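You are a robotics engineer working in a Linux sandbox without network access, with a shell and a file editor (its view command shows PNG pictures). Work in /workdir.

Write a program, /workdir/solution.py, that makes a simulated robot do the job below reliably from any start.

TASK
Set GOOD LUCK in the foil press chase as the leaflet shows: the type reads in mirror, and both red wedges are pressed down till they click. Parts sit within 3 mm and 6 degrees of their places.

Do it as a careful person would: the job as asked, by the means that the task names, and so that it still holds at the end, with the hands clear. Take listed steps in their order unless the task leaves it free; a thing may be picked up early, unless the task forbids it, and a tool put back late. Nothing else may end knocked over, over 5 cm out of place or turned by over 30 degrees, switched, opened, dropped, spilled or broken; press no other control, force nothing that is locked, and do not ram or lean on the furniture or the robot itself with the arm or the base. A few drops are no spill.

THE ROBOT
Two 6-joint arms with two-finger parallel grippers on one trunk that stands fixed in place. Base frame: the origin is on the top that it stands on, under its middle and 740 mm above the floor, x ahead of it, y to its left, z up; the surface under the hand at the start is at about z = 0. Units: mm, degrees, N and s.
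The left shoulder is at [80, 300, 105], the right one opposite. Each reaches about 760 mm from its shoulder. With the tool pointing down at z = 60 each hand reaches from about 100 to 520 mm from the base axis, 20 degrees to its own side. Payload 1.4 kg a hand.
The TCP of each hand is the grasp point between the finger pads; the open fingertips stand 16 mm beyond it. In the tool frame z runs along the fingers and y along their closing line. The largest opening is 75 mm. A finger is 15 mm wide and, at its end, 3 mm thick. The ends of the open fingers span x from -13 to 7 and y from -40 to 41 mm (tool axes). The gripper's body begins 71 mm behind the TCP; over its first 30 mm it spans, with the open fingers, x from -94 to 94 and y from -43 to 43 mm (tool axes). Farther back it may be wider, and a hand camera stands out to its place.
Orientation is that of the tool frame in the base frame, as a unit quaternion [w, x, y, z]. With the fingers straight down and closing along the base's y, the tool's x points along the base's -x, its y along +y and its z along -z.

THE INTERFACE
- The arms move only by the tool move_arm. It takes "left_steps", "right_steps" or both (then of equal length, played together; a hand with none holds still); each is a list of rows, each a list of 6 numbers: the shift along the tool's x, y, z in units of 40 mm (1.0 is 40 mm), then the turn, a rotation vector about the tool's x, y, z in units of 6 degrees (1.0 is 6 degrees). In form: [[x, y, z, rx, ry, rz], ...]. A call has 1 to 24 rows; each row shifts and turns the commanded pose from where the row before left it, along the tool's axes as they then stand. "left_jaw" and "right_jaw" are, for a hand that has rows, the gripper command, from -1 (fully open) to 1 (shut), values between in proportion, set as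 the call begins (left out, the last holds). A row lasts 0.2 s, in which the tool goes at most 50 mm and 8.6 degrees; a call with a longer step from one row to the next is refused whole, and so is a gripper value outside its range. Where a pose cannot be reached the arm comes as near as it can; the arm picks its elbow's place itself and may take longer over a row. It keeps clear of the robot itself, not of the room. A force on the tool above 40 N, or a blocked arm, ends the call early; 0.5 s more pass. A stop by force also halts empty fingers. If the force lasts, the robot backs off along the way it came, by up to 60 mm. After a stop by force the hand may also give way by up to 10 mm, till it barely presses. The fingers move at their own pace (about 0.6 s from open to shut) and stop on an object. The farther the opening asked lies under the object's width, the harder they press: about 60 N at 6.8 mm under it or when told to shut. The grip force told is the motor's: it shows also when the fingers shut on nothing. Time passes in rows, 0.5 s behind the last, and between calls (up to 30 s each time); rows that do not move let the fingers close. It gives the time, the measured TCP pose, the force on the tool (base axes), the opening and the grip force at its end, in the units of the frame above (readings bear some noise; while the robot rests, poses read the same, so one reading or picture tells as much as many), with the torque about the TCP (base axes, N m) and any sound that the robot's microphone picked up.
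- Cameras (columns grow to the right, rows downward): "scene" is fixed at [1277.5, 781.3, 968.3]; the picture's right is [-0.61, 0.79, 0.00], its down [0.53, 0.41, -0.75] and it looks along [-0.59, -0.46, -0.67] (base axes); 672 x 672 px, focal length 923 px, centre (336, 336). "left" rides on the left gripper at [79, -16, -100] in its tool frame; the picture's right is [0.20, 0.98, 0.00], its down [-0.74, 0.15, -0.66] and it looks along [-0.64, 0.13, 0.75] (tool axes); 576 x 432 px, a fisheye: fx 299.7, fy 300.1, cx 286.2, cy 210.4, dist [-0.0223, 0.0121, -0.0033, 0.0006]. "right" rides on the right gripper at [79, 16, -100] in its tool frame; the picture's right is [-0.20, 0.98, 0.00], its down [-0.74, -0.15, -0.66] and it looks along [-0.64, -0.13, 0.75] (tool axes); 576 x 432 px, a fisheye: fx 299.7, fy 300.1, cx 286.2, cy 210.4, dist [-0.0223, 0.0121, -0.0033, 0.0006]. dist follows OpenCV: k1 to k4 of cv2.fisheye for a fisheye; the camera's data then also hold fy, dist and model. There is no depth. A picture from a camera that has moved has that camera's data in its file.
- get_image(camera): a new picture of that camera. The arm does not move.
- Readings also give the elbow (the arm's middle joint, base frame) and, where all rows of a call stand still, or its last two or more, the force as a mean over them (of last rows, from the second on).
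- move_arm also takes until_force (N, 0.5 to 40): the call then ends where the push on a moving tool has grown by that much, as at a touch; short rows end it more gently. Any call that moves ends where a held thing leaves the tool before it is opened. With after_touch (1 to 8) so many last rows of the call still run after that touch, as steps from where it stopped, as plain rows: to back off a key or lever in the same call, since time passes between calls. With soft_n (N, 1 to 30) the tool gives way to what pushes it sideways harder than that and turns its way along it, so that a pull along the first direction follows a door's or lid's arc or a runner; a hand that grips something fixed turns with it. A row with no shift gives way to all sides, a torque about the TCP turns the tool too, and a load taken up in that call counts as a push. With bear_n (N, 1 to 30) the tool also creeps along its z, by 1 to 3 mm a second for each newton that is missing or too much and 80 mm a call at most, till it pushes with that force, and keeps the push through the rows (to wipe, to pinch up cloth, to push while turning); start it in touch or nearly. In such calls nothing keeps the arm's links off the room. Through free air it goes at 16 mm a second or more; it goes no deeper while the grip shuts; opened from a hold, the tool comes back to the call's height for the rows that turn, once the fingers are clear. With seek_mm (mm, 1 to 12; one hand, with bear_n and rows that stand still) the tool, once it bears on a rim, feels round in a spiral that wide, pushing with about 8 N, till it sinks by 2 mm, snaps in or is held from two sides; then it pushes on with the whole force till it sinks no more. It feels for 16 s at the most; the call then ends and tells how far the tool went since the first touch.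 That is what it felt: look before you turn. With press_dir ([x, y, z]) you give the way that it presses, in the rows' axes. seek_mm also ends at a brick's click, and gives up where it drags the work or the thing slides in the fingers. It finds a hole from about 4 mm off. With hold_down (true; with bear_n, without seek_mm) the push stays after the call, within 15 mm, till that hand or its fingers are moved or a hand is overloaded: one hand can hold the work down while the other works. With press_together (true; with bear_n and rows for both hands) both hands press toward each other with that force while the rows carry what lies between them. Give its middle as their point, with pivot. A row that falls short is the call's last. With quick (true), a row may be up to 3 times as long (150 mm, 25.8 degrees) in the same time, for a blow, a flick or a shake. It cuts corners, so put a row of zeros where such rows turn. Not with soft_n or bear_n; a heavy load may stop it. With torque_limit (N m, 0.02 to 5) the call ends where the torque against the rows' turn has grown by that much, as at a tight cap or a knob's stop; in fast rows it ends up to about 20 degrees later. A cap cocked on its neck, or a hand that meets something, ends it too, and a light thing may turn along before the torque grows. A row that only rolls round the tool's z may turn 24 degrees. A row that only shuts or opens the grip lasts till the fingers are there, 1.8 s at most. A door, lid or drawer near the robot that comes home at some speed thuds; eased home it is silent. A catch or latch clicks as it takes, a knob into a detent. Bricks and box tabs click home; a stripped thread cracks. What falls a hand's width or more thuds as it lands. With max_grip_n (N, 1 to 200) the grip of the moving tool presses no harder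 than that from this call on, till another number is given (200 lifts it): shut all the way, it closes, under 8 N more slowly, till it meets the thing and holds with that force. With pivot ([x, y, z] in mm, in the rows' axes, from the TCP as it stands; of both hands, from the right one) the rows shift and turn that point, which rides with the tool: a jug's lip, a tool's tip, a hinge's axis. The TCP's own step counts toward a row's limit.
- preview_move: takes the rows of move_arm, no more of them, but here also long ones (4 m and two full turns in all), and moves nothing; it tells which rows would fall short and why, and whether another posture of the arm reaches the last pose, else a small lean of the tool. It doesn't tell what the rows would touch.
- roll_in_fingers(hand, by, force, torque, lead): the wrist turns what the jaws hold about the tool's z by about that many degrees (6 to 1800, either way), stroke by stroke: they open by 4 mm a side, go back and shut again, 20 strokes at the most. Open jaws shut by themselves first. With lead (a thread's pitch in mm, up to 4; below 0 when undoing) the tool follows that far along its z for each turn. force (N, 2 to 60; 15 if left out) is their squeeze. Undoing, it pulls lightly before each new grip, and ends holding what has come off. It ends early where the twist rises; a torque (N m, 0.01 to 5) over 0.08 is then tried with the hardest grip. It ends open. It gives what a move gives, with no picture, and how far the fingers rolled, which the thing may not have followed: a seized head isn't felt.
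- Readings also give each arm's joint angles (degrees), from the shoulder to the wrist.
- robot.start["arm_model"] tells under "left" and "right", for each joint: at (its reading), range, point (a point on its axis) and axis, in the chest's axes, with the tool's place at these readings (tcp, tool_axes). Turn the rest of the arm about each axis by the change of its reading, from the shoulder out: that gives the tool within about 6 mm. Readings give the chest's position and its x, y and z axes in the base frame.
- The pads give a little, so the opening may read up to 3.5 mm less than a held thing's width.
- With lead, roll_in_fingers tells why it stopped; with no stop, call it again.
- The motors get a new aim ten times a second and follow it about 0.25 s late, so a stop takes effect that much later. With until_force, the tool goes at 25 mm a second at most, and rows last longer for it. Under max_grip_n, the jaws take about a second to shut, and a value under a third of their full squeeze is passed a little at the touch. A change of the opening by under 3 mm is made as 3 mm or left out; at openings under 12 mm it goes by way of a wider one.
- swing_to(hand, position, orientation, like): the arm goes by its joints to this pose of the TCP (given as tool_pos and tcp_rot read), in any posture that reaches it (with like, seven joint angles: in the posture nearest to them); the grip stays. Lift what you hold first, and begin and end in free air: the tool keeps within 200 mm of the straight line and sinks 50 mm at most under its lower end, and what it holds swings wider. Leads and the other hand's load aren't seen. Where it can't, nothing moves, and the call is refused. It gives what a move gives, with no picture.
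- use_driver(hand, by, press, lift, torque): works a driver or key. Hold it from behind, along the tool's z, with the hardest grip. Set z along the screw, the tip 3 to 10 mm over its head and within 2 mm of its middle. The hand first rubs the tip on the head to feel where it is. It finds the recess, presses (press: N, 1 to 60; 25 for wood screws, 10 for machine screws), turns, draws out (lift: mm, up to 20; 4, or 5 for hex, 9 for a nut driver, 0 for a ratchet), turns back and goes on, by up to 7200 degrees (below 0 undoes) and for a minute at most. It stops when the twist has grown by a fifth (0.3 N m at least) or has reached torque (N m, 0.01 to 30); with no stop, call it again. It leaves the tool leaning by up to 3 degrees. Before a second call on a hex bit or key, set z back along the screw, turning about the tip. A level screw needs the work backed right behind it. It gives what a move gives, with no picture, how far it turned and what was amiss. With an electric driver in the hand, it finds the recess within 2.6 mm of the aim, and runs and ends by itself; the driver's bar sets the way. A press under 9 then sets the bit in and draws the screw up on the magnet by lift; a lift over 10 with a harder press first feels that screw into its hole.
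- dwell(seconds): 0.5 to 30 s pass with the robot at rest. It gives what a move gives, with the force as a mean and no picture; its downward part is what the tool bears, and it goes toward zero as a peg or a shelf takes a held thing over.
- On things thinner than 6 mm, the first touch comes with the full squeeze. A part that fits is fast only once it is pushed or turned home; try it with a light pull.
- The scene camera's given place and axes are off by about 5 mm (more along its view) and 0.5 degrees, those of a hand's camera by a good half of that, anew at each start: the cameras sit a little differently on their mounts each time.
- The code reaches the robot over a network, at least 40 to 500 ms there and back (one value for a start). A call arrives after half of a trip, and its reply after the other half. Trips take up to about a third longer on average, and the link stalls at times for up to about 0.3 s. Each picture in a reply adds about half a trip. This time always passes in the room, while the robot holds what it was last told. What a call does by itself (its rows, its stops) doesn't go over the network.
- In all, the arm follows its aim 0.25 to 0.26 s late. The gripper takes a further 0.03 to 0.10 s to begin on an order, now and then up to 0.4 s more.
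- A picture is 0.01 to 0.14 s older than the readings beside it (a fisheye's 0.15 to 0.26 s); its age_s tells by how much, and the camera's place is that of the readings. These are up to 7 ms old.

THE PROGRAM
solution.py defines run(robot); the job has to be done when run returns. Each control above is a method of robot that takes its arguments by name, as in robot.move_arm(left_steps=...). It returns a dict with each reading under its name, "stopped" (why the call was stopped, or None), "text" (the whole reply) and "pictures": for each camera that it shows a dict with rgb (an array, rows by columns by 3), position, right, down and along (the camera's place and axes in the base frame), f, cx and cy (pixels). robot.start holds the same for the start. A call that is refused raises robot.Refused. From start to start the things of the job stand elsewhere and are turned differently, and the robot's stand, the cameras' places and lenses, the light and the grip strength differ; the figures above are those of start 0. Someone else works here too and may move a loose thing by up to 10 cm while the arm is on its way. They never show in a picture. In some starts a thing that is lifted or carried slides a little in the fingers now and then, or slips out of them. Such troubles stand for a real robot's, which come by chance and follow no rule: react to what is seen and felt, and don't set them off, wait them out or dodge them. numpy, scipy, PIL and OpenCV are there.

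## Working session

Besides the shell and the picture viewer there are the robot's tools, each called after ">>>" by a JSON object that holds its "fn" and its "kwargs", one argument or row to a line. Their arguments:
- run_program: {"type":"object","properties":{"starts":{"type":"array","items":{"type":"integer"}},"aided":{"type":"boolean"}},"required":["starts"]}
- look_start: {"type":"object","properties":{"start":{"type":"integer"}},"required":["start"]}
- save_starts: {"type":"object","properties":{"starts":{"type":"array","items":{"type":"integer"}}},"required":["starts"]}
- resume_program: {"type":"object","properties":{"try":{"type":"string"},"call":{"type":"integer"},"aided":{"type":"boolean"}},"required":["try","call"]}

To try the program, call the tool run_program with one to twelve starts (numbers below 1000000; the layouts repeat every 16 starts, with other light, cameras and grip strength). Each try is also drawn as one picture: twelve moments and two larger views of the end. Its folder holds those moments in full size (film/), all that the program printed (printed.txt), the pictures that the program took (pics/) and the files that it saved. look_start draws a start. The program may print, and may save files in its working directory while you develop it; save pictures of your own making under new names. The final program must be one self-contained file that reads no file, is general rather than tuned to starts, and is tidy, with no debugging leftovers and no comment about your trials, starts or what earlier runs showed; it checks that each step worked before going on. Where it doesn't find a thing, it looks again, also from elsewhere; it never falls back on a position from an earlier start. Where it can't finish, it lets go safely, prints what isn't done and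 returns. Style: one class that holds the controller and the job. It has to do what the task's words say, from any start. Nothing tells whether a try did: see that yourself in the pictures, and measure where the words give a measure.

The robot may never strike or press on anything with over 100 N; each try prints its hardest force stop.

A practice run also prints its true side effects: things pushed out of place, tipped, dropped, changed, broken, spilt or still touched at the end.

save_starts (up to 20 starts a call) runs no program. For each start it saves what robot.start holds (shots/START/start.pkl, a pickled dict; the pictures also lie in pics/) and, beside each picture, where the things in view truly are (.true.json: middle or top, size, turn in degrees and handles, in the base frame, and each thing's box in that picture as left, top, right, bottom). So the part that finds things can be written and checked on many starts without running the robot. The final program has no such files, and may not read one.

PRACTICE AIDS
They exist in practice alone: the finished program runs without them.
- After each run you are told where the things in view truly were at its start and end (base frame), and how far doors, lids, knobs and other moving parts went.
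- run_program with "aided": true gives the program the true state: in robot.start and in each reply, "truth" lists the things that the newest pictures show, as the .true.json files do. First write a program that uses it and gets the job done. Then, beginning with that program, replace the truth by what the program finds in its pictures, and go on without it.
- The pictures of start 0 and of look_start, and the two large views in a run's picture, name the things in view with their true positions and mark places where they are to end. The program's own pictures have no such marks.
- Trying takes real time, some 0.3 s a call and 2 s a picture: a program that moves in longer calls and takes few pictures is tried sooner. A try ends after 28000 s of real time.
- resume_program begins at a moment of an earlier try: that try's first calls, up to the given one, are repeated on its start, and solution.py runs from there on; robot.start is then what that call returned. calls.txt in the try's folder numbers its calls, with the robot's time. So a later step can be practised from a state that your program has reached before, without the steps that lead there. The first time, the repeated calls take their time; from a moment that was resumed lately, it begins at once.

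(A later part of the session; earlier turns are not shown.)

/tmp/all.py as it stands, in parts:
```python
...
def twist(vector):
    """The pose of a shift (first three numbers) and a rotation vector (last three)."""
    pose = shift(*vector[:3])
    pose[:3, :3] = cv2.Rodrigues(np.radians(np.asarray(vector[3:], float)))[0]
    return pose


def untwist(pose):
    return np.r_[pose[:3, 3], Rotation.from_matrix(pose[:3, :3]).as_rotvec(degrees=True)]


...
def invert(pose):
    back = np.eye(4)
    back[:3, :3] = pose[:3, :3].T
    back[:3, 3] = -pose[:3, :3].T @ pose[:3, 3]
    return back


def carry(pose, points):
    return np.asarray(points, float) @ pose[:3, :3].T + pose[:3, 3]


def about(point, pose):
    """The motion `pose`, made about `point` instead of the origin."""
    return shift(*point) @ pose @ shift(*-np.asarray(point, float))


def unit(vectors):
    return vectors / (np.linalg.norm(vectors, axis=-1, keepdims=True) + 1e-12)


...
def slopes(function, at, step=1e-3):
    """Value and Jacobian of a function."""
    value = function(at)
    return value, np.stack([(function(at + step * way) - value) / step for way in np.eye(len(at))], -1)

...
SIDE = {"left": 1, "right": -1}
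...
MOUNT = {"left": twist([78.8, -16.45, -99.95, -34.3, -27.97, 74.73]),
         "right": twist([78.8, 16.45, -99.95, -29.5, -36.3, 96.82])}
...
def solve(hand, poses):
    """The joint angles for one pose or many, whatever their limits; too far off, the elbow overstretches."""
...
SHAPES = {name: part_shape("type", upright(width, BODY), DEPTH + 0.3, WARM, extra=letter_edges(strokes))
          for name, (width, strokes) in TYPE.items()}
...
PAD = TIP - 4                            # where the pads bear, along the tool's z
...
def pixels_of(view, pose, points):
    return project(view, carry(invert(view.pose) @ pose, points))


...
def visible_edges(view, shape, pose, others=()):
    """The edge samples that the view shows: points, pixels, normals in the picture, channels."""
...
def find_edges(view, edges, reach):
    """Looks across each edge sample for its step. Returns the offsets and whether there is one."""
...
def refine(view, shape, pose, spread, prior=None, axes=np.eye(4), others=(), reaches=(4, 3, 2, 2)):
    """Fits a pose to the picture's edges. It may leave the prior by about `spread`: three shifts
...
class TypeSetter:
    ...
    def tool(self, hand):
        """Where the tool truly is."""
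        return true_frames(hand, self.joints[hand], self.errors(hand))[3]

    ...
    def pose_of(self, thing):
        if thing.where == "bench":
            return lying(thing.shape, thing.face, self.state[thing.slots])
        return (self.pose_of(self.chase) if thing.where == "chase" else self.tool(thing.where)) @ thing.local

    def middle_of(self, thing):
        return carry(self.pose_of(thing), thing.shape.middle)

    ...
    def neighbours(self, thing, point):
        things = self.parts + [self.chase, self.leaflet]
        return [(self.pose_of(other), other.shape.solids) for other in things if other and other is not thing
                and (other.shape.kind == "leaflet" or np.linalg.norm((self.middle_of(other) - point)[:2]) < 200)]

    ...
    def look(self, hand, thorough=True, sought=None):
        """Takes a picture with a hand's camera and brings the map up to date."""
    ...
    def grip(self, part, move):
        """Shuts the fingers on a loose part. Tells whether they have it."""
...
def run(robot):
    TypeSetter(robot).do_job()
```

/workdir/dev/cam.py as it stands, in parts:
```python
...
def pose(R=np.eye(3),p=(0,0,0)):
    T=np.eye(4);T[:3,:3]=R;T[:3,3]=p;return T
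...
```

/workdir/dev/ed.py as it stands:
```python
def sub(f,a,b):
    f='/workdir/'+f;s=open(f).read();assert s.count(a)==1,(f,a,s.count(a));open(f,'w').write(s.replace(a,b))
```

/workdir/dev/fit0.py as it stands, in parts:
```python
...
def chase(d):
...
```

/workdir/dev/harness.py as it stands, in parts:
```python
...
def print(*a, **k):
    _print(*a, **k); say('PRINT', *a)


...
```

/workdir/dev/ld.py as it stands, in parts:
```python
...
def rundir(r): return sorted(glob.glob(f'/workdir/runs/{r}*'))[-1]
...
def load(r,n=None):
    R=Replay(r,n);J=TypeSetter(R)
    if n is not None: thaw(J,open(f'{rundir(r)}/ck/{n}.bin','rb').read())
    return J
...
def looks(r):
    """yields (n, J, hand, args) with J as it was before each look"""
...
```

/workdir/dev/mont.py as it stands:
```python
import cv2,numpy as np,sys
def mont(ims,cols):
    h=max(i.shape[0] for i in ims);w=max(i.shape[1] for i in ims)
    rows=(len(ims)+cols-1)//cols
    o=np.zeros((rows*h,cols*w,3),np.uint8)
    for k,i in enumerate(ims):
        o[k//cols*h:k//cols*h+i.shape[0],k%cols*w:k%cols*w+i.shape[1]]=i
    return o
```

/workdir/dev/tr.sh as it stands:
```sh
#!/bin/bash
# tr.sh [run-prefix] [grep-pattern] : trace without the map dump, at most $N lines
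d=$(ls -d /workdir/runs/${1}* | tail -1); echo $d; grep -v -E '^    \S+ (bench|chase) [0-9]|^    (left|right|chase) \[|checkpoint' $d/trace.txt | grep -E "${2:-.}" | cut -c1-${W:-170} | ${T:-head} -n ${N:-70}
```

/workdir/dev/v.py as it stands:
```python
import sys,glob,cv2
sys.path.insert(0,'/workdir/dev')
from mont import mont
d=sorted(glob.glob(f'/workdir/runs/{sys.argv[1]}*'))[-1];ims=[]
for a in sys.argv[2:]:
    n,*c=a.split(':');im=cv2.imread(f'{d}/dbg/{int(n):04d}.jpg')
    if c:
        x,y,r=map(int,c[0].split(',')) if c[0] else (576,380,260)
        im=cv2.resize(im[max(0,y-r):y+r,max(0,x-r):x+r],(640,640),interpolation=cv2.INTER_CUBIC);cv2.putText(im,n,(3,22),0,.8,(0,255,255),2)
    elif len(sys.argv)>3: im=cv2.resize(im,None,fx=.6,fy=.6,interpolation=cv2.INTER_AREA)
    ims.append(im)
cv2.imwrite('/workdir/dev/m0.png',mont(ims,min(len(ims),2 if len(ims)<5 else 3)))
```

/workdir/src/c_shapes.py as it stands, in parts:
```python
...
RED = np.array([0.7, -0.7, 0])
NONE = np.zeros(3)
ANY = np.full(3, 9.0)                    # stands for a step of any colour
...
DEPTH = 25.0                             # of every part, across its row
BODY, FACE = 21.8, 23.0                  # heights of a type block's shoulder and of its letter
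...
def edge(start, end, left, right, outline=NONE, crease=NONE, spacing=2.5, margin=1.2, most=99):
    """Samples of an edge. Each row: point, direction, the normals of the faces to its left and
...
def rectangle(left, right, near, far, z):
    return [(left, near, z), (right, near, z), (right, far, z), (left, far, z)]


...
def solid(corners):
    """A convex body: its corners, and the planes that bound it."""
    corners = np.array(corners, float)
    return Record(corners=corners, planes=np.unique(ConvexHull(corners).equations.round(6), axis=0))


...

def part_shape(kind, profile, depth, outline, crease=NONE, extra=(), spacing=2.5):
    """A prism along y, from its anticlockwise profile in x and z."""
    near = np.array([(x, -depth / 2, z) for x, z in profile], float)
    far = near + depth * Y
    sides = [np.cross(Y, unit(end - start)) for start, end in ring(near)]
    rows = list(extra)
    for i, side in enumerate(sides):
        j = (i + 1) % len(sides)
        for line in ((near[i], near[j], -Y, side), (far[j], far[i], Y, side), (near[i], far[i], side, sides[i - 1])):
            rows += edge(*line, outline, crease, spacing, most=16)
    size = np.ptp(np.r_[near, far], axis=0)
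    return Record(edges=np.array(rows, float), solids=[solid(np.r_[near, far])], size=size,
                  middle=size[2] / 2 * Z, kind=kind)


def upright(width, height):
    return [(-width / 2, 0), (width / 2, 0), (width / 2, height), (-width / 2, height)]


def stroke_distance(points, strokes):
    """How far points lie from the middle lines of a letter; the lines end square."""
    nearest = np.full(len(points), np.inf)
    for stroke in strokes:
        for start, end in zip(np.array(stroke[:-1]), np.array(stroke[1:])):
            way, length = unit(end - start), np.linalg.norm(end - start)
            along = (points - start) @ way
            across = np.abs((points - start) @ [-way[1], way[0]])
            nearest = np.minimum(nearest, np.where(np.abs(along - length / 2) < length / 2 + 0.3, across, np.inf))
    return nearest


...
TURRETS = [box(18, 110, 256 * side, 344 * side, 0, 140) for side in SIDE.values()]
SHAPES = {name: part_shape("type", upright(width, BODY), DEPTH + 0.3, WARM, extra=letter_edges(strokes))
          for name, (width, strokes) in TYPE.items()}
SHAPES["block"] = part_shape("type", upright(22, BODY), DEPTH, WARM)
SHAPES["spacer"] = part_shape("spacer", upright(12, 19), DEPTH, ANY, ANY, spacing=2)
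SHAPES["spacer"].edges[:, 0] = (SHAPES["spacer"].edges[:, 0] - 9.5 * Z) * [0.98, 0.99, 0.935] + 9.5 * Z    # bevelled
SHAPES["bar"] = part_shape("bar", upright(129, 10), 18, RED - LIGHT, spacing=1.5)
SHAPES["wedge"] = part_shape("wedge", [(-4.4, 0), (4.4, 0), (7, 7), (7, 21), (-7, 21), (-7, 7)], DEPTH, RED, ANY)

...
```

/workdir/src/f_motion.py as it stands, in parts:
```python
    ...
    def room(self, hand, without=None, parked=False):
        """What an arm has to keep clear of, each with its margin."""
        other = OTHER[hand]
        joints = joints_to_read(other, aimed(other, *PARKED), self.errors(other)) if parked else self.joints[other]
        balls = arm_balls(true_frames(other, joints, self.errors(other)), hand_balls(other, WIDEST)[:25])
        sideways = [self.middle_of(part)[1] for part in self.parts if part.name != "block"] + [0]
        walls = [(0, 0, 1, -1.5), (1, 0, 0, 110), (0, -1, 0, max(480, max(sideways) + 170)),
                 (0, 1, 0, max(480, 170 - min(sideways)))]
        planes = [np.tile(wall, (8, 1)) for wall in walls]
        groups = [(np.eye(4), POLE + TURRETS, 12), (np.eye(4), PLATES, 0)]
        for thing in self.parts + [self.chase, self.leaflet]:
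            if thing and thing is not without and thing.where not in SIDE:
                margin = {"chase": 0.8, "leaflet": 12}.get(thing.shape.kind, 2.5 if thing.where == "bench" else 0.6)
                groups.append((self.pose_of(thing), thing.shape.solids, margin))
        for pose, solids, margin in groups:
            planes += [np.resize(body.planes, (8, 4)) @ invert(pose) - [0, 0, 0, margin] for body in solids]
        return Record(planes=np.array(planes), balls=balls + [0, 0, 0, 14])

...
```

View /workdir/dev/m0.png

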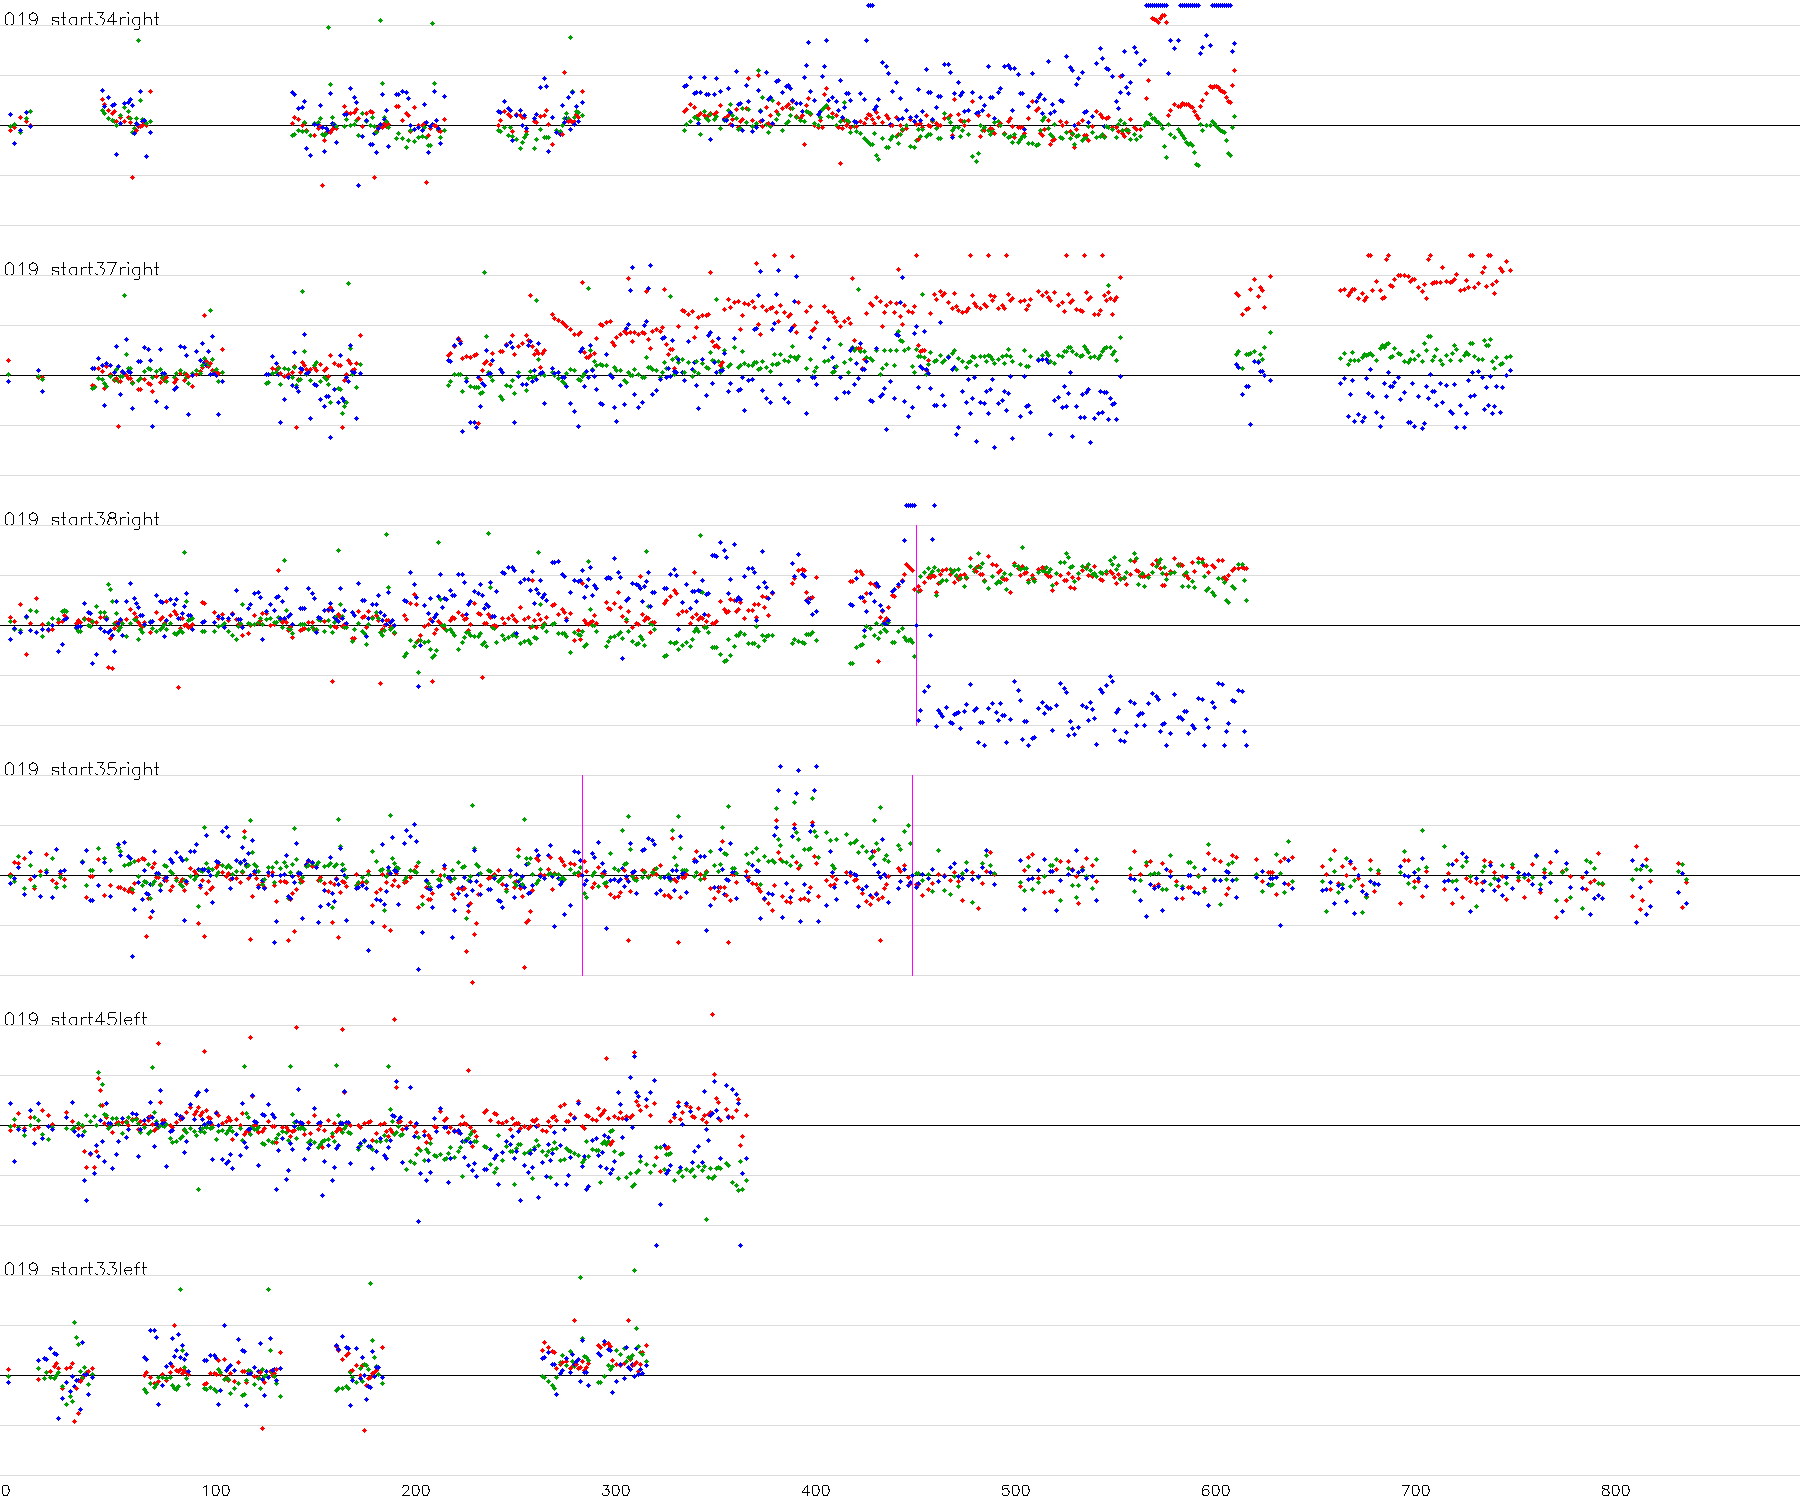

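```bash
cd /workdir && python dev/v.py 020_start51 683:576,380,200 685:576,380,200 703:576,380,200 712:576,380,200
```

```text
(no output)
```

View /workdir/dev/m0.png

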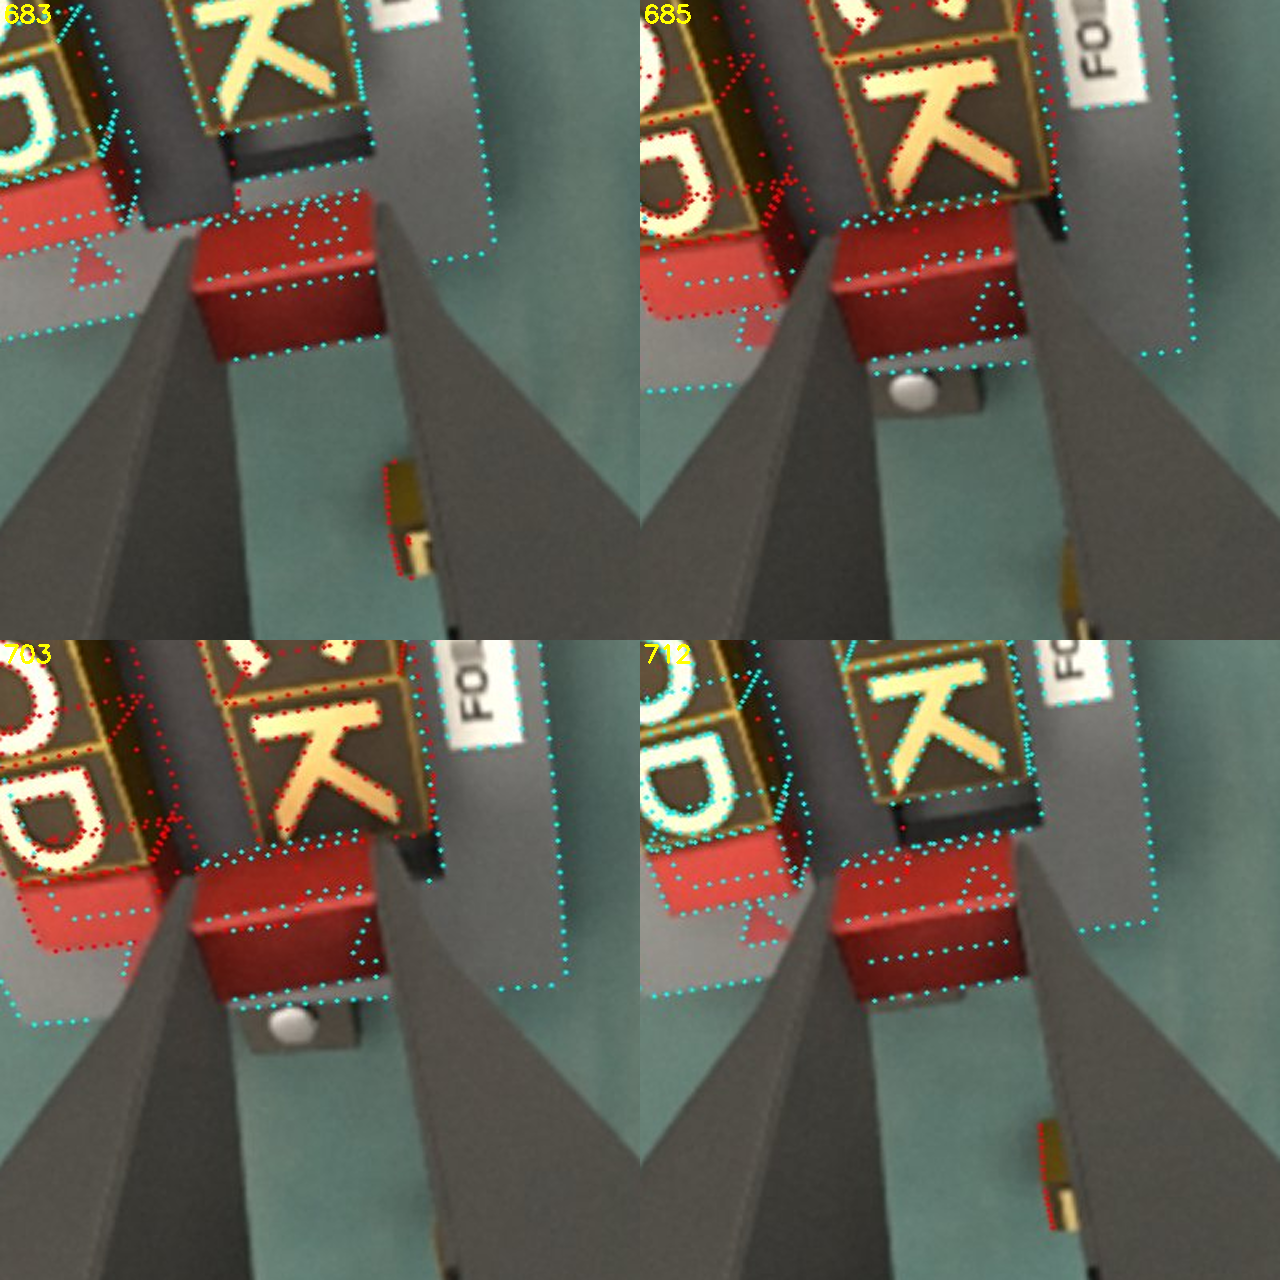

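```bash
cd /workdir && cat dev/t_w.py; cat dev/mont.py; cat dev/raw.py
```

```text
def say(*a,**k): pass
def overlay(*a,**k): pass
ims=[]
for r in sys.argv[1:]:
    c=[]
    for n,J,hand,a in looks(r):
        if n<330: continue
        if not any(p.name=='wedge' and p.where!='chase' and np.linalg.norm(J.middle_of(p)-J.tool(hand)[:3,3])<70 for p in J.parts): continue
        v=J.look(hand,*a)
        for p in J.parts:
            if p.name=='wedge' and p.seen is v:
                P=J.pose_of(p);eye=carry(invert(P),v.pose[:3,3])-[0,0,10];d=np.linalg.norm(eye)
                if d<175: c.append((n,v,P,unit(eye)))
    c.sort(key=lambda t:-abs(t[3][0]))
    for n,v,P,e in c[:4]:
        m=pixels_of(v,P,[0,0,10.5]);s=7
        M=np.array([[s,0,320-s*m[0]],[0,s,320-s*m[1]]]);im=cv2.warpAffine(v.image.clip(0,255).astype(np.uint8)[...,::-1],M,(640,640),flags=cv2.INTER_CUBIC)
        im=np.ascontiguousarray((255*(im/255.)**.7).astype(np.uint8))
        for q in pixels_of(v,P,SHAPES['wedge'].solids[0].corners): cv2.circle(im,tuple(((q-m)*s+320).round().astype(int)),2,(255,255,0),-1)
        cv2.putText(im,f'{r[-2:]}:{n} {e.round(2)}',(3,22),0,.7,(0,255,255),2);ims.append(im)
cv2.imwrite('/workdir/dev/m0.png',mont(ims[:6],3))
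import cv2,numpy as np,sys
def mont(ims,cols):
    h=max(i.shape[0] for i in ims);w=max(i.shape[1] for i in ims)
    rows=(len(ims)+cols-1)//cols
    o=np.zeros((rows*h,cols*w,3),np.uint8)
    for k,i in enumerate(ims):
        o[k//cols*h:k//cols*h+i.shape[0],k%cols*w:k%cols*w+i.shape[1]]=i
    return o
# raw.py RUN n:x,y,r ...  (coordinates as in the 2x overlays) -> raw crops
R=Replay(sys.argv[1]);ims=[]
for a in sys.argv[2:]:
    n,*c=a.split(':');p=list(unstrip(R.at(int(n))[2])['pictures'].values())[0]
    im=cv2.resize(p['rgb'][...,::-1],None,fx=2,fy=2,interpolation=cv2.INTER_CUBIC)
    if c:
        x,y,r=map(int,c[0].split(',')) if c[0] else (576,380,260)
        im=cv2.resize(cv2.copyMakeBorder(im,r,r,r,r,0)[y:y+2*r,x:x+2*r],(640,640),interpolation=cv2.INTER_CUBIC)
    elif len(sys.argv)>3: im=cv2.resize(im,None,fx=.6,fy=.6,interpolation=cv2.INTER_AREA)
    im=im.copy();cv2.putText(im,n,(3,22),0,.8,(0,255,255),2);ims.append(im)
cv2.imwrite('/workdir/dev/m0.png',mont(ims,min(len(ims),2 if len(ims)<5 else 3)))
```

```bash
cd /workdir && cat > /tmp/e3.py <<'EOF'
exec(open('/workdir/dev/ed.py').read())
s=open('/workdir/src/c_shapes.py').read()
a=s.index('def part_shape(');b=s.index('def stroke_distance(')
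s=s[:a]+'''def part_shape(kind, levels, outline, crease=NONE, extra=(), spacing=2.5):
    """A convex part from its level sections (width, depth, height), the lowest first."""
    rings = np.array([rectangle(-width / 2, width / 2, -depth / 2, depth / 2, z) for width, depth, z in levels])
    sides = unit(np.cross(np.roll(rings[1:], -1, 1) - rings[1:], rings[1:] - rings[:-1]))
    faces, rows = [[-Z] * 4, *sides, [Z] * 4], list(extra)
    for i, k in product(range(len(rings)), range(4)):
        lines = [(rings[i, k], rings[i, (k + 1) % 4], faces[i + 1][k], faces[i][k])]
        lines += [(rings[i - 1, k], rings[i, k], faces[i][k - 1], faces[i][k])] * (i > 0)
        for line in lines:
            rows += edge(*line, outline, crease, spacing, most=16)
    corners = rings.reshape(-1, 3)
    size = np.ptp(corners, axis=0)
    return Record(edges=np.array(rows, float), solids=[solid(corners)], size=size, middle=size[2] / 2 * Z, kind=kind)


def block(width, depth, height):
    return [(width, depth, 0), (width, depth, height)]


'''+s[b:]
s=s.replace('upright(width, BODY), DEPTH + 0.3,','block(width, DEPTH + 0.3, BODY),').replace('upright(22, BODY), DEPTH,','block(22, DEPTH, BODY),').replace('upright(12, 19), DEPTH,','block(12, DEPTH, 19),').replace('upright(129, 10), 18,','block(129, 18, 10),')
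s=s.replace('[(-4.4, 0), (4.4, 0), (7, 7), (7, 21), (-7, 21), (-7, 7)], DEPTH, RED, ANY)','[(8.8, DEPTH, 0), (14, DEPTH, 7), (14, DEPTH, 21)], RED, ANY)')
s=s.replace('''np.resize''','np.resize')
open('/workdir/src/c_shapes.py','w').write(s)
sub('src/f_motion.py','np.tile(wall, (8, 1))','np.tile(wall, (10, 1))')
sub('src/f_motion.py','np.resize(body.planes, (8, 4))','np.resize(body.planes, (10, 4))')
EOF
python /tmp/e3.py
cat > dev/t_w2.py <<'EOF'
def say(*a,**k): pass
def overlay(*a,**k): pass
D=[]
for r in sys.argv[1:]:
    for n,J,hand,a in looks(r):
        if not any(p.name=='wedge' and p.where!='chase' and np.linalg.norm(J.middle_of(p)-J.tool(hand)[:3,3])<110 for p in J.parts): continue
        v=J.look(hand,*a)
        for p in J.parts:
            if p.name=='wedge' and p.seen is v and p.where!='chase':
                P=J.pose_of(p);d=np.linalg.norm(J.middle_of(p)-v.pose[:3,3])
                if d<190:
                    w=Record(**{k:x for k,x in vars(v).items() if k!='slope'});w.image=w.image.astype(np.uint8)
                    D.append(Record(run=r,n=n,view=w,pose=P,where=p.where,face=p.face,others=J.neighbours(p,J.middle_of(p)),grip=getattr(p,'grip',None),tool=v.pose@invert(J.mount[hand]),C=J.chase.seen is v))
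    print(r,len(D))
pickle.dump(D,open('/tmp/wedges.pkl','wb'))
EOF
time dev/py dev/t_w2.py 020_start48 020_start50 020_start51 020_start53 020_start54 020_start61 019_start33 019_start34
```

```text
020_start48 25
020_start50 48
020_start51 120
020_start53 148
020_start54 172
020_start61 206
019_start33 231
019_start34 281
real	2m31.009s
user	2m29.199s
sys	0m1.613s
```

```bash
cd /workdir && cat > dev/t_w3.py <<'EOF'
D=pickle.load(open('/tmp/wedges.pkl','rb'))
c=[]
for d in D:
    if d.where!='bench': continue
    eye=carry(invert(d.pose),d.view.pose[:3,3])-[0,0,10];d.e=unit(eye);d.d=np.linalg.norm(eye)
    if d.d<165 and visible_edges(d.view,SHAPES['wedge'],d.pose,d.others).share>.8: c.append(d)
print(len(c))
pick=sorted(c,key=lambda d:-abs(d.e[1]))[:3]+sorted(c,key=lambda d:d.e[2])[:2]+sorted([d for d in c if d.face==0],key=lambda d:d.d)[:1]
ims=[]
for d in pick:
    v,P=d.view,d.pose
    m=pixels_of(v,P,[0,0,10.5]);s=6
    M=np.array([[s,0,260-s*m[0]],[0,s,260-s*m[1]]]);im=cv2.warpAffine(v.image[...,::-1].copy(),M,(520,520),flags=cv2.INTER_CUBIC)
    im=np.ascontiguousarray((255*(im/255.)**.7).astype(np.uint8))
    for q in pixels_of(v,P,SHAPES['wedge'].solids[0].corners): cv2.circle(im,tuple(((q-m)*s+260).round().astype(int)),2,(255,255,0),-1)
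    cv2.putText(im,f'{d.run[-2:]}:{d.n} {d.e.round(2)}',(3,22),0,.7,(0,255,255),2);ims.append(im)
cv2.imwrite('/workdir/dev/m0.png',mont(ims[:6],3))
EOF
dev/py dev/t_w3.py
```

```text
66
```

View /workdir/dev/m0.png

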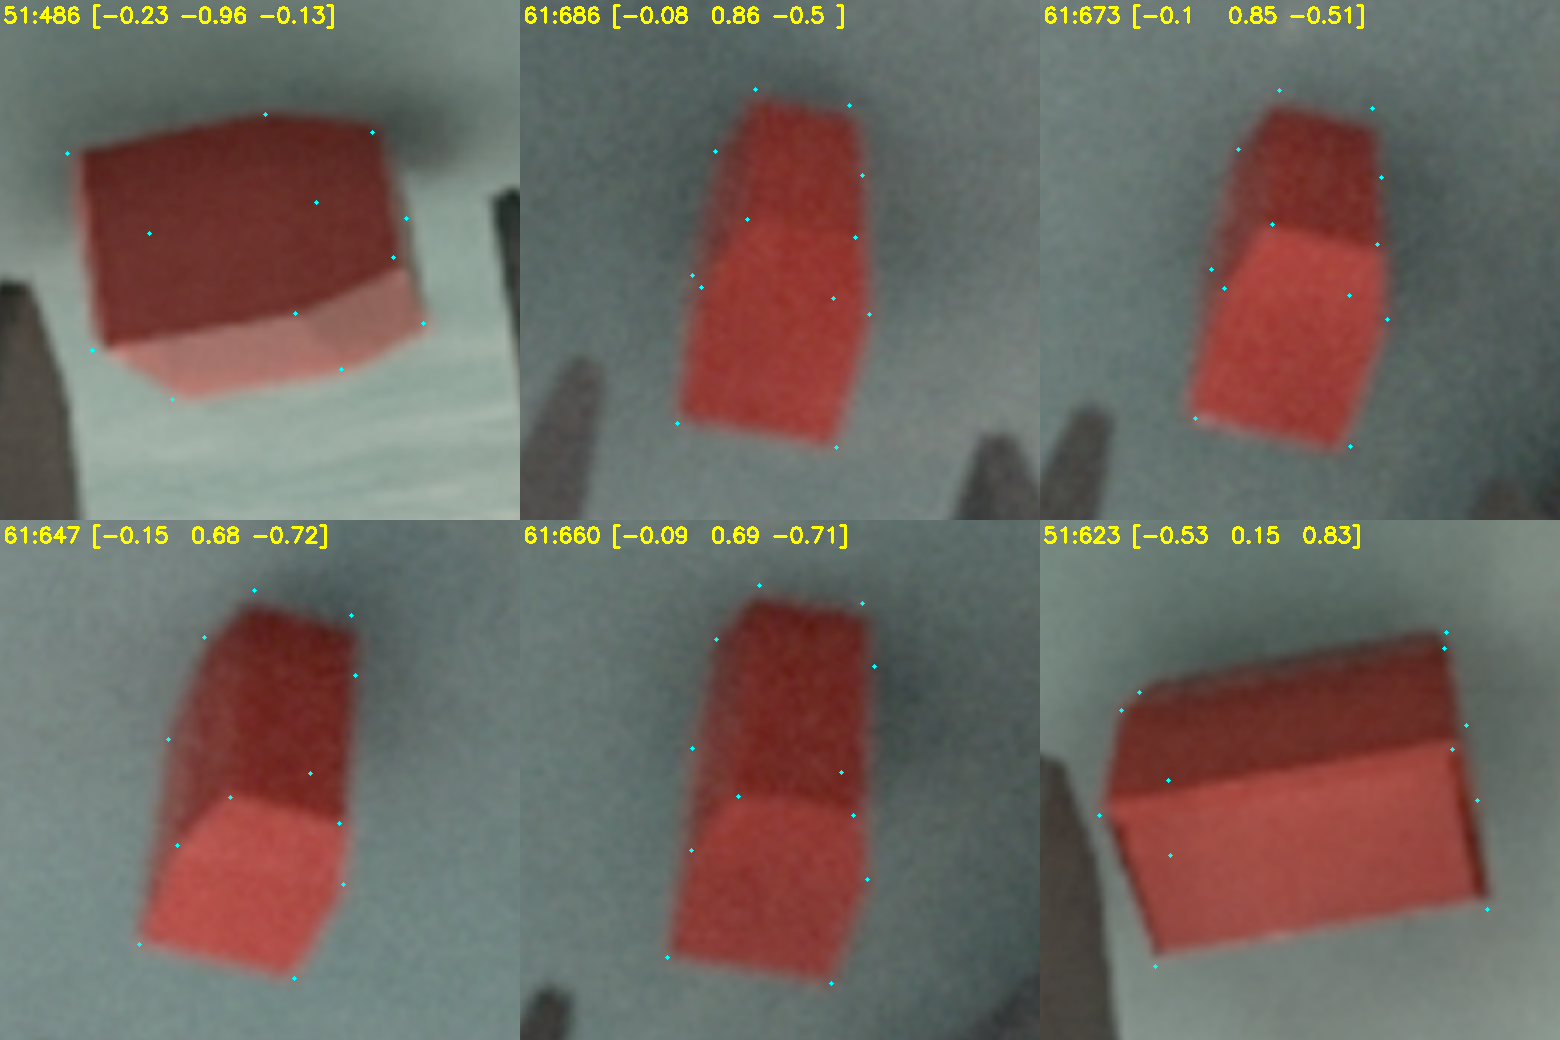

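```bash
cd /workdir && cat > dev/t_w4.py <<'EOF'
D=pickle.load(open('/tmp/wedges.pkl','rb'))
for d in D: d.view.image=d.view.image.astype(np.float32)
B=[d for d in D if d.where=='bench' and visible_edges(d.view,SHAPES['wedge'],d.pose,d.others).share>.8 and not (d.run[-2:]=='51' and d.face>2)]
print(len(B),np.bincount([d.face for d in B]))
def mk(p): return part_shape('wedge',[(p[0],p[1],0),(p[3],p[4],p[2]),(p[3],p[4],p[5])],RED,ANY)
def remap(pts,p0,p):
    z=pts[:,2];u=np.clip(z/p0[2],0,1);out=pts.copy()
    for k in (0,1): out[:,k]*=(p[k]+u*(p[3+k]-p[k]))/(p0[k]+u*(p0[3+k]-p0[k]))
    out[:,2]=np.interp(z,[0,p0[2],p0[5]],[0,p[2],p[5]]);return out
p=np.array([8.8,22,7,14,25,21.])
for it in range(7):
    sh=mk(p);N=np.zeros((6,6));g=np.zeros(6);Q=[]
    for d in B:
        f=refine(d.view,sh,d.pose,(3,3,1.0,.5,.5,5),None,np.eye(4),d.others,reaches=(3,2,2))
        if not f: continue
        d.fit=f.pose;Q.append(f.quality)
        e=visible_edges(d.view,sh,f.pose,d.others);off,seen=find_edges(d.view,e,2.5);m=carry(f.pose,sh.middle)
        def miss(a): return ((pixels_of(d.view,about(m,twist(a[6:]))@f.pose,remap(e.points,p,a[:6]))-e.pixels)*e.normals).sum(1)-off
        r,Jm=slopes(miss,np.r_[p,np.zeros(6)]);w=seen/(1+(r/.6)**2)/.5
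        H=Jm.T@(Jm*w[:,None]);b=Jm.T@(w*r);pr=1/np.square([3,3,1.,.5,.5,5]);H[6:,6:]+=np.diag(pr);b[6:]+=pr*f.change
        S=H[:6,6:]@np.linalg.inv(H[6:,6:]);N+=H[:6,:6]-S@H[6:,:6];g+=b[:6]-S@b[6:]
    p=p-1.5*np.linalg.solve(N,g);print(p,np.mean(Q).round(3))
H=[d for d in D if d.where!='bench']
for name,q in (('old',[8.8,25,7,14,25,21]),('new',p)):
    sh=mk(q);R={}
    for d in H:
        f=refine(d.view,sh,d.pose,(3,.5,1.5,.5,4,.5),d.tool@d.grip,d.tool,reaches=(3,3,2,2))
        if f: R.setdefault((d.run[-2:],int(round(np.degrees(np.arccos(-d.grip[2,2]))/30))),[]).append(np.r_[untwist(about(-PAD*Z,invert(d.tool)@f.pose@invert(d.grip)))[[0,2,4]],f.quality])
    print(name,' '.join(f'{k[0]}/{k[1]}{np.mean(v,0).round(1)}' for k,v in R.items()))
EOF
W=900 dev/py dev/t_w4.py
```

```text
160 [58 96  0  6]
[ 9.36 23.11  6.82 13.79 25.14 20.36] 0.795
[ 9.53 23.24  6.95 13.86 25.18 20.3 ] 0.865
[ 9.52 23.21  6.97 13.87 25.17 20.28] 0.867
[ 9.52 23.21  6.98 13.88 25.18 20.28] 0.87
[ 9.52 23.2   6.99 13.88 25.18 20.28] 0.867
[ 9.52 23.2   6.98 13.88 25.18 20.28] 0.865
[ 9.52 23.2   6.98 13.88 25.18 20.28] 0.867
old 48/1[0.  0.5 4.  0.8] 48/0[ 0.4  1.3 -0.8  0.7] 48/4[ 1.2 -0.4 -1.9  0.8] 50/3[-1.1  1.4 -0.1  0.9] 50/1[-0.5  0.3  2.8  1. ] 50/0[ 0.2  1.3 -0.4  0.8] 51/1[-2.  -0.3  3.1  1. ] 51/0[-2.4  0.1 -0.2  0.8] 51/3[-0.3  1.5 12.8  0.7] 53/1[-0.7  0.1  3.4  1. ] 53/0[-1.   1.2  0.5  0.7] 53/3[0.1 1.3 4.2 0.9] 54/3[-0.2  0.9  3.8  0.7] 54/1[-0.1  0.4  2.9  0.7] 54/0[-0.3  0.9 -0.3  0.8] 61/3[-0.4  0.9  1.6  0.7] 61/1[0.1 0.2 2.2 0.7] 61/0[-0.1  1.  -1.8  0.6] 61/2[-0.   0.1 -0.   0.6] 33/1[-0.   0.3  3.1  0.8] 33/0[ 0.1  0.7 -0.8  0.7] 33/3[-0.3  1.  -4.1  0.8] 34/3[-0.7  1.3 -2.   0.8] 34/1[-0.5  0.5  2.6  1. ] 34/0[-0.6  1.1 -0.3  0.8]
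new 48/1[0.2 0.5 3.6 0.9] 48/0[ 0.5  0.3 -0.4  0.8] 48/4[0.8 0.  3.4 0.9] 50/3[-0.5  0.6 -1.9  0.8] 50/1[-0.3  0.2  2.1  1. ] 50/0[ 0.4  0.4 -0.3  0.8] 51/1[-1.9 -0.2  2.2  1. ] 51/0[-2.1 -1.1 -0.3  0.8] 51/3[ 0.5  0.3 12.9  0.6] 53/1[-0.7  0.1  1.   1. ] 53/0[-0.7 -0.   0.7  0.8] 53/3[ 0.7 -0.3  1.4  1. ] 54/3[ 0.2 -0.4  0.9  0.8] 54/1[-0.   0.4  2.8  0.8] 54/0[-0.1  0.  -0.3  0.9] 61/3[-0.1  0.4  0.8  0.8] 61/1[0.1 0.6 1.3 0.7] 61/0[-0.1  0.5 -0.7  0.7] 61/2[ 0.8 -0.6 -1.3  0.5] 33/1[0.3 0.1 1.4 0.9] 33/0[ 0.   0.2 -0.6  0.8] 33/3[ 0.8  0.2 -4.6  0.8] 34/3[ 0.4  0.2 -3.1  0.8] 34/1[-0.3  0.4  2.5  1. ] 34/0[-0.5  0.2 -0.2  0.9]
```

```bash
cd /workdir && sed -i 's/\[(8.8, DEPTH, 0), (14, DEPTH, 7), (14, DEPTH, 21)\]/[(9.5, 23.2, 0), (13.9, DEPTH, 7), (13.9, DEPTH, 20.4)]/' src/c_shapes.py && N=34 W=120 dev/tr.sh 020_start51 'held [A-Zs]' | awk 'NR%2==0'; N=12 W=150 dev/tr.sh 020_start51 'SEATED'; cat > /tmp/m.py <<'EOF'
for r in sys.argv[1:]:
    ck=sorted(int(f.split('/')[-1][:-4]) for f in glob.glob(rundir(r)+'/ck/*.bin'))
    J=load(r,ck[0]);print(r,*[untwist(invert(MOUNT[h])@J.mount[h]).round(1) for h in SIDE])
EOF
dev/py /tmp/m.py 020_start48 020_start50 020_start51 020_start53 020_start54 020_start61
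```

```text
    held spacer True [-1.5 -0.2 -1.2 -0.  -2.8  0.1] 
    held spacer True [-0.3  0.  -1.9  0.1 -2.4 -0.2] 
    held spacer True [-2.3 -0.3 -0.9  0.2 -2.2 -0.2] 
    held G True [-0.6 -0.2 -1.4  0.1 -0.8 -0. ] 
    held O True [-0.3 -0.1 -2.2  0.3 -0.4  0. ] 
    held O True [-1.3 -0.2 -1.9  0.2 -1.  -0. ] 
    held D True [-1.4 -0.3 -2.7  0.1 -0.8 -0.2] 
    held D True [-0.6 -0.1 -0.4  0.2 -3.4  0.1] 
    held L True [-2.  -0.5 -0.4 -0.1 -1.   0. ] 
    held U True [-1.5 -0.1 -1.1  0.2  0.1  0.1] 
    held C True [-1.1  0.  -0.7  0.2 -1.5  0. ] 
    held K True [-1.  -0.1 -2.4  0.3  0.2 -0.1] 
/workdir/runs/020_start51
[80] SEATED bar [ 2.2 -0.4 -0.2 -1.3 -0.6  0. ]
[104] SEATED spacer [-1.1 -0.1  0.7 -2.2 -0.7 -0.8]
[147] SEATED spacer [ 0.4 -0.9 -1.3 -2.8 -3.4  0.6]
[170] SEATED G [ 0.1 -0.4 -0.4 -1.6 -1.1 -0.6]
[192] SEATED O [-0.1 -0.5  0.7 -0.2 -0.   1.4]
[218] SEATED O [ 0.6 -0.7 -0.6 -1.  -1.5 -0.2]
[260] SEATED D [-0.  -0.1  0.7 -0.9 -0.5  0.8]
[286] SEATED L [ 1.3  0.5 -1.5  0.8 -1.5  0.9]
[326] SEATED U [ 1.4  0.2  2.2 -0.5 -1.2  0.3]
[352] SEATED C [0.5 1.1 2.2 1.5 0.2 0.2]
[377] SEATED K [ 0.5 -0.2  3.3  0.4 -0.5  0.7]
[481] SEATED wedge [ 0.6 -0.3  0.9 -0.3 -0.3  1. ]
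020_start48 [ 2.3  1.6  0.5 -0.   0.1  0.3] [-0.1 -0.9  0.6  0.1  0.  -0.1]
020_start50 [ 1.1 -0.4  3.5  0.1  0.  -0.1] [ 0.7 -3.3 -4.9  0.2  0.   0.2]
020_start51 [ 2.5 -0.3  0.1  0.2  0.1  0.1] [ 3.   3.4  4.6  0.1  0.1 -0. ]
020_start53 [-0.3  0.8  0.6 -0.1  0.1  0.1] [ 1.5 -2.4  0.8  0.2  0.2  0.2]
020_start54 [-3.5 -0.   2.5  0.1  0.1  0.1] [0.6 0.5 2.9 0.  0.1 0.1]
020_start61 [-0.3  0.8  5.6  0.1 -0.  -0. ] [ 1.8  1.9  2.8  0.  -0.1  0.1]
```

```bash
cd /workdir && grep -A16 -E '^\[670\]' runs/020_start51/trace.txt | cut -c1-130 | head -14; cat > dev/t_f.py <<'EOF'
# t_f.py RUN n... : zoomed overlays with fingers and parts after the look
def say(*a,**k): pass
def overlay(*a,**k): pass
want=[int(a) for a in sys.argv[2:]];ims=[]
for n,J,hand,a in looks(sys.argv[1]):
    if n not in want: continue
    v=J.look(hand,*a);T=v.pose@invert(J.mount[hand]);m=pixels_of(v,T,[0,0,8]);s=5
    M=np.array([[s,0,320-s*m[0]],[0,s,320-s*m[1]]]);im=cv2.warpAffine(v.image.clip(0,255).astype(np.uint8)[...,::-1].copy(),M,(640,640),flags=cv2.INTER_CUBIC)
    im=np.ascontiguousarray((255*(im/255.)**.7).astype(np.uint8))
    for sh,P,c in [(v.fingers,T,(0,255,0))]+[(p.shape,J.pose_of(p),(255,255,0) if p.seen is v else (0,0,255)) for p in J.parts]:
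        for q in visible_edges(v,sh,P).pixels: cv2.circle(im,tuple(((q-m)*s+320).round().astype(int).tolist()),2,c,-1)
    cv2.putText(im,str(n),(3,22),0,.7,(0,255,255),2);ims.append(im)
cv2.imwrite('/workdir/dev/m0.png',mont(ims,min(len(ims),2 if len(ims)<5 else 3)))
EOF
dev/py dev/t_f.py 020_start51 675 683
```

```text
[670] 1180s > grip <wedge> <right lean -0 seats True n 1 skew 0 goal [ 292. -206.]>
  [674] look right [ 231.7 -250.3   64.3]h120 C - O* U* C* G* K* spacer* spacer* wedge* wedge L* O* D*   0.9s
  [676] look right [ 230.7 -248.9   24.3]h120 C - wedge   0.2s
[678] < grip True cpu 1.3
[679] 1200s > insert <wedge> [-51. -22.   6.]h0 [ 292.2 -205.9    6. ]h-45
    held wedge True [-2.   0.2  0.2  0.  -0.  -0.1] 
  [683] look right [ 291.3 -204.9   68. ]h-46 C - O* U* C* G* K* wedge* wedge^ O* D*   0.6s
[683] 1208s > enter <wedge> [-51. -22.   6.]h0 0
    [684] stage wedge at [ 0.8  4.  16.5  7.1  0.1  0. ] F [ 0.4 -0.7 -0.7] open 24.4
    held wedge True [-2.4 -0.1  0.7  0.  -0.7 -0. ] 
  [685] look right [ 296.4 -206.7   47.6]h-45 C - wedge^   0.1s
    [687] stage wedge at [-0.7  4.  13.9  7.3 -0.1  0. ] F [-1.5 -2.1  8.3] open 24.4
    [688] stage wedge at [-0.7  1.5 13.9  7.5 -0.3  0.3] F [-2.4  5.3  7.9] open 24.4
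    [689] stage wedge at [-0.7  3.3 13.1  5.2 -0.3  0.1] F [-1.8 -1.1 10.7] open 24.4
```

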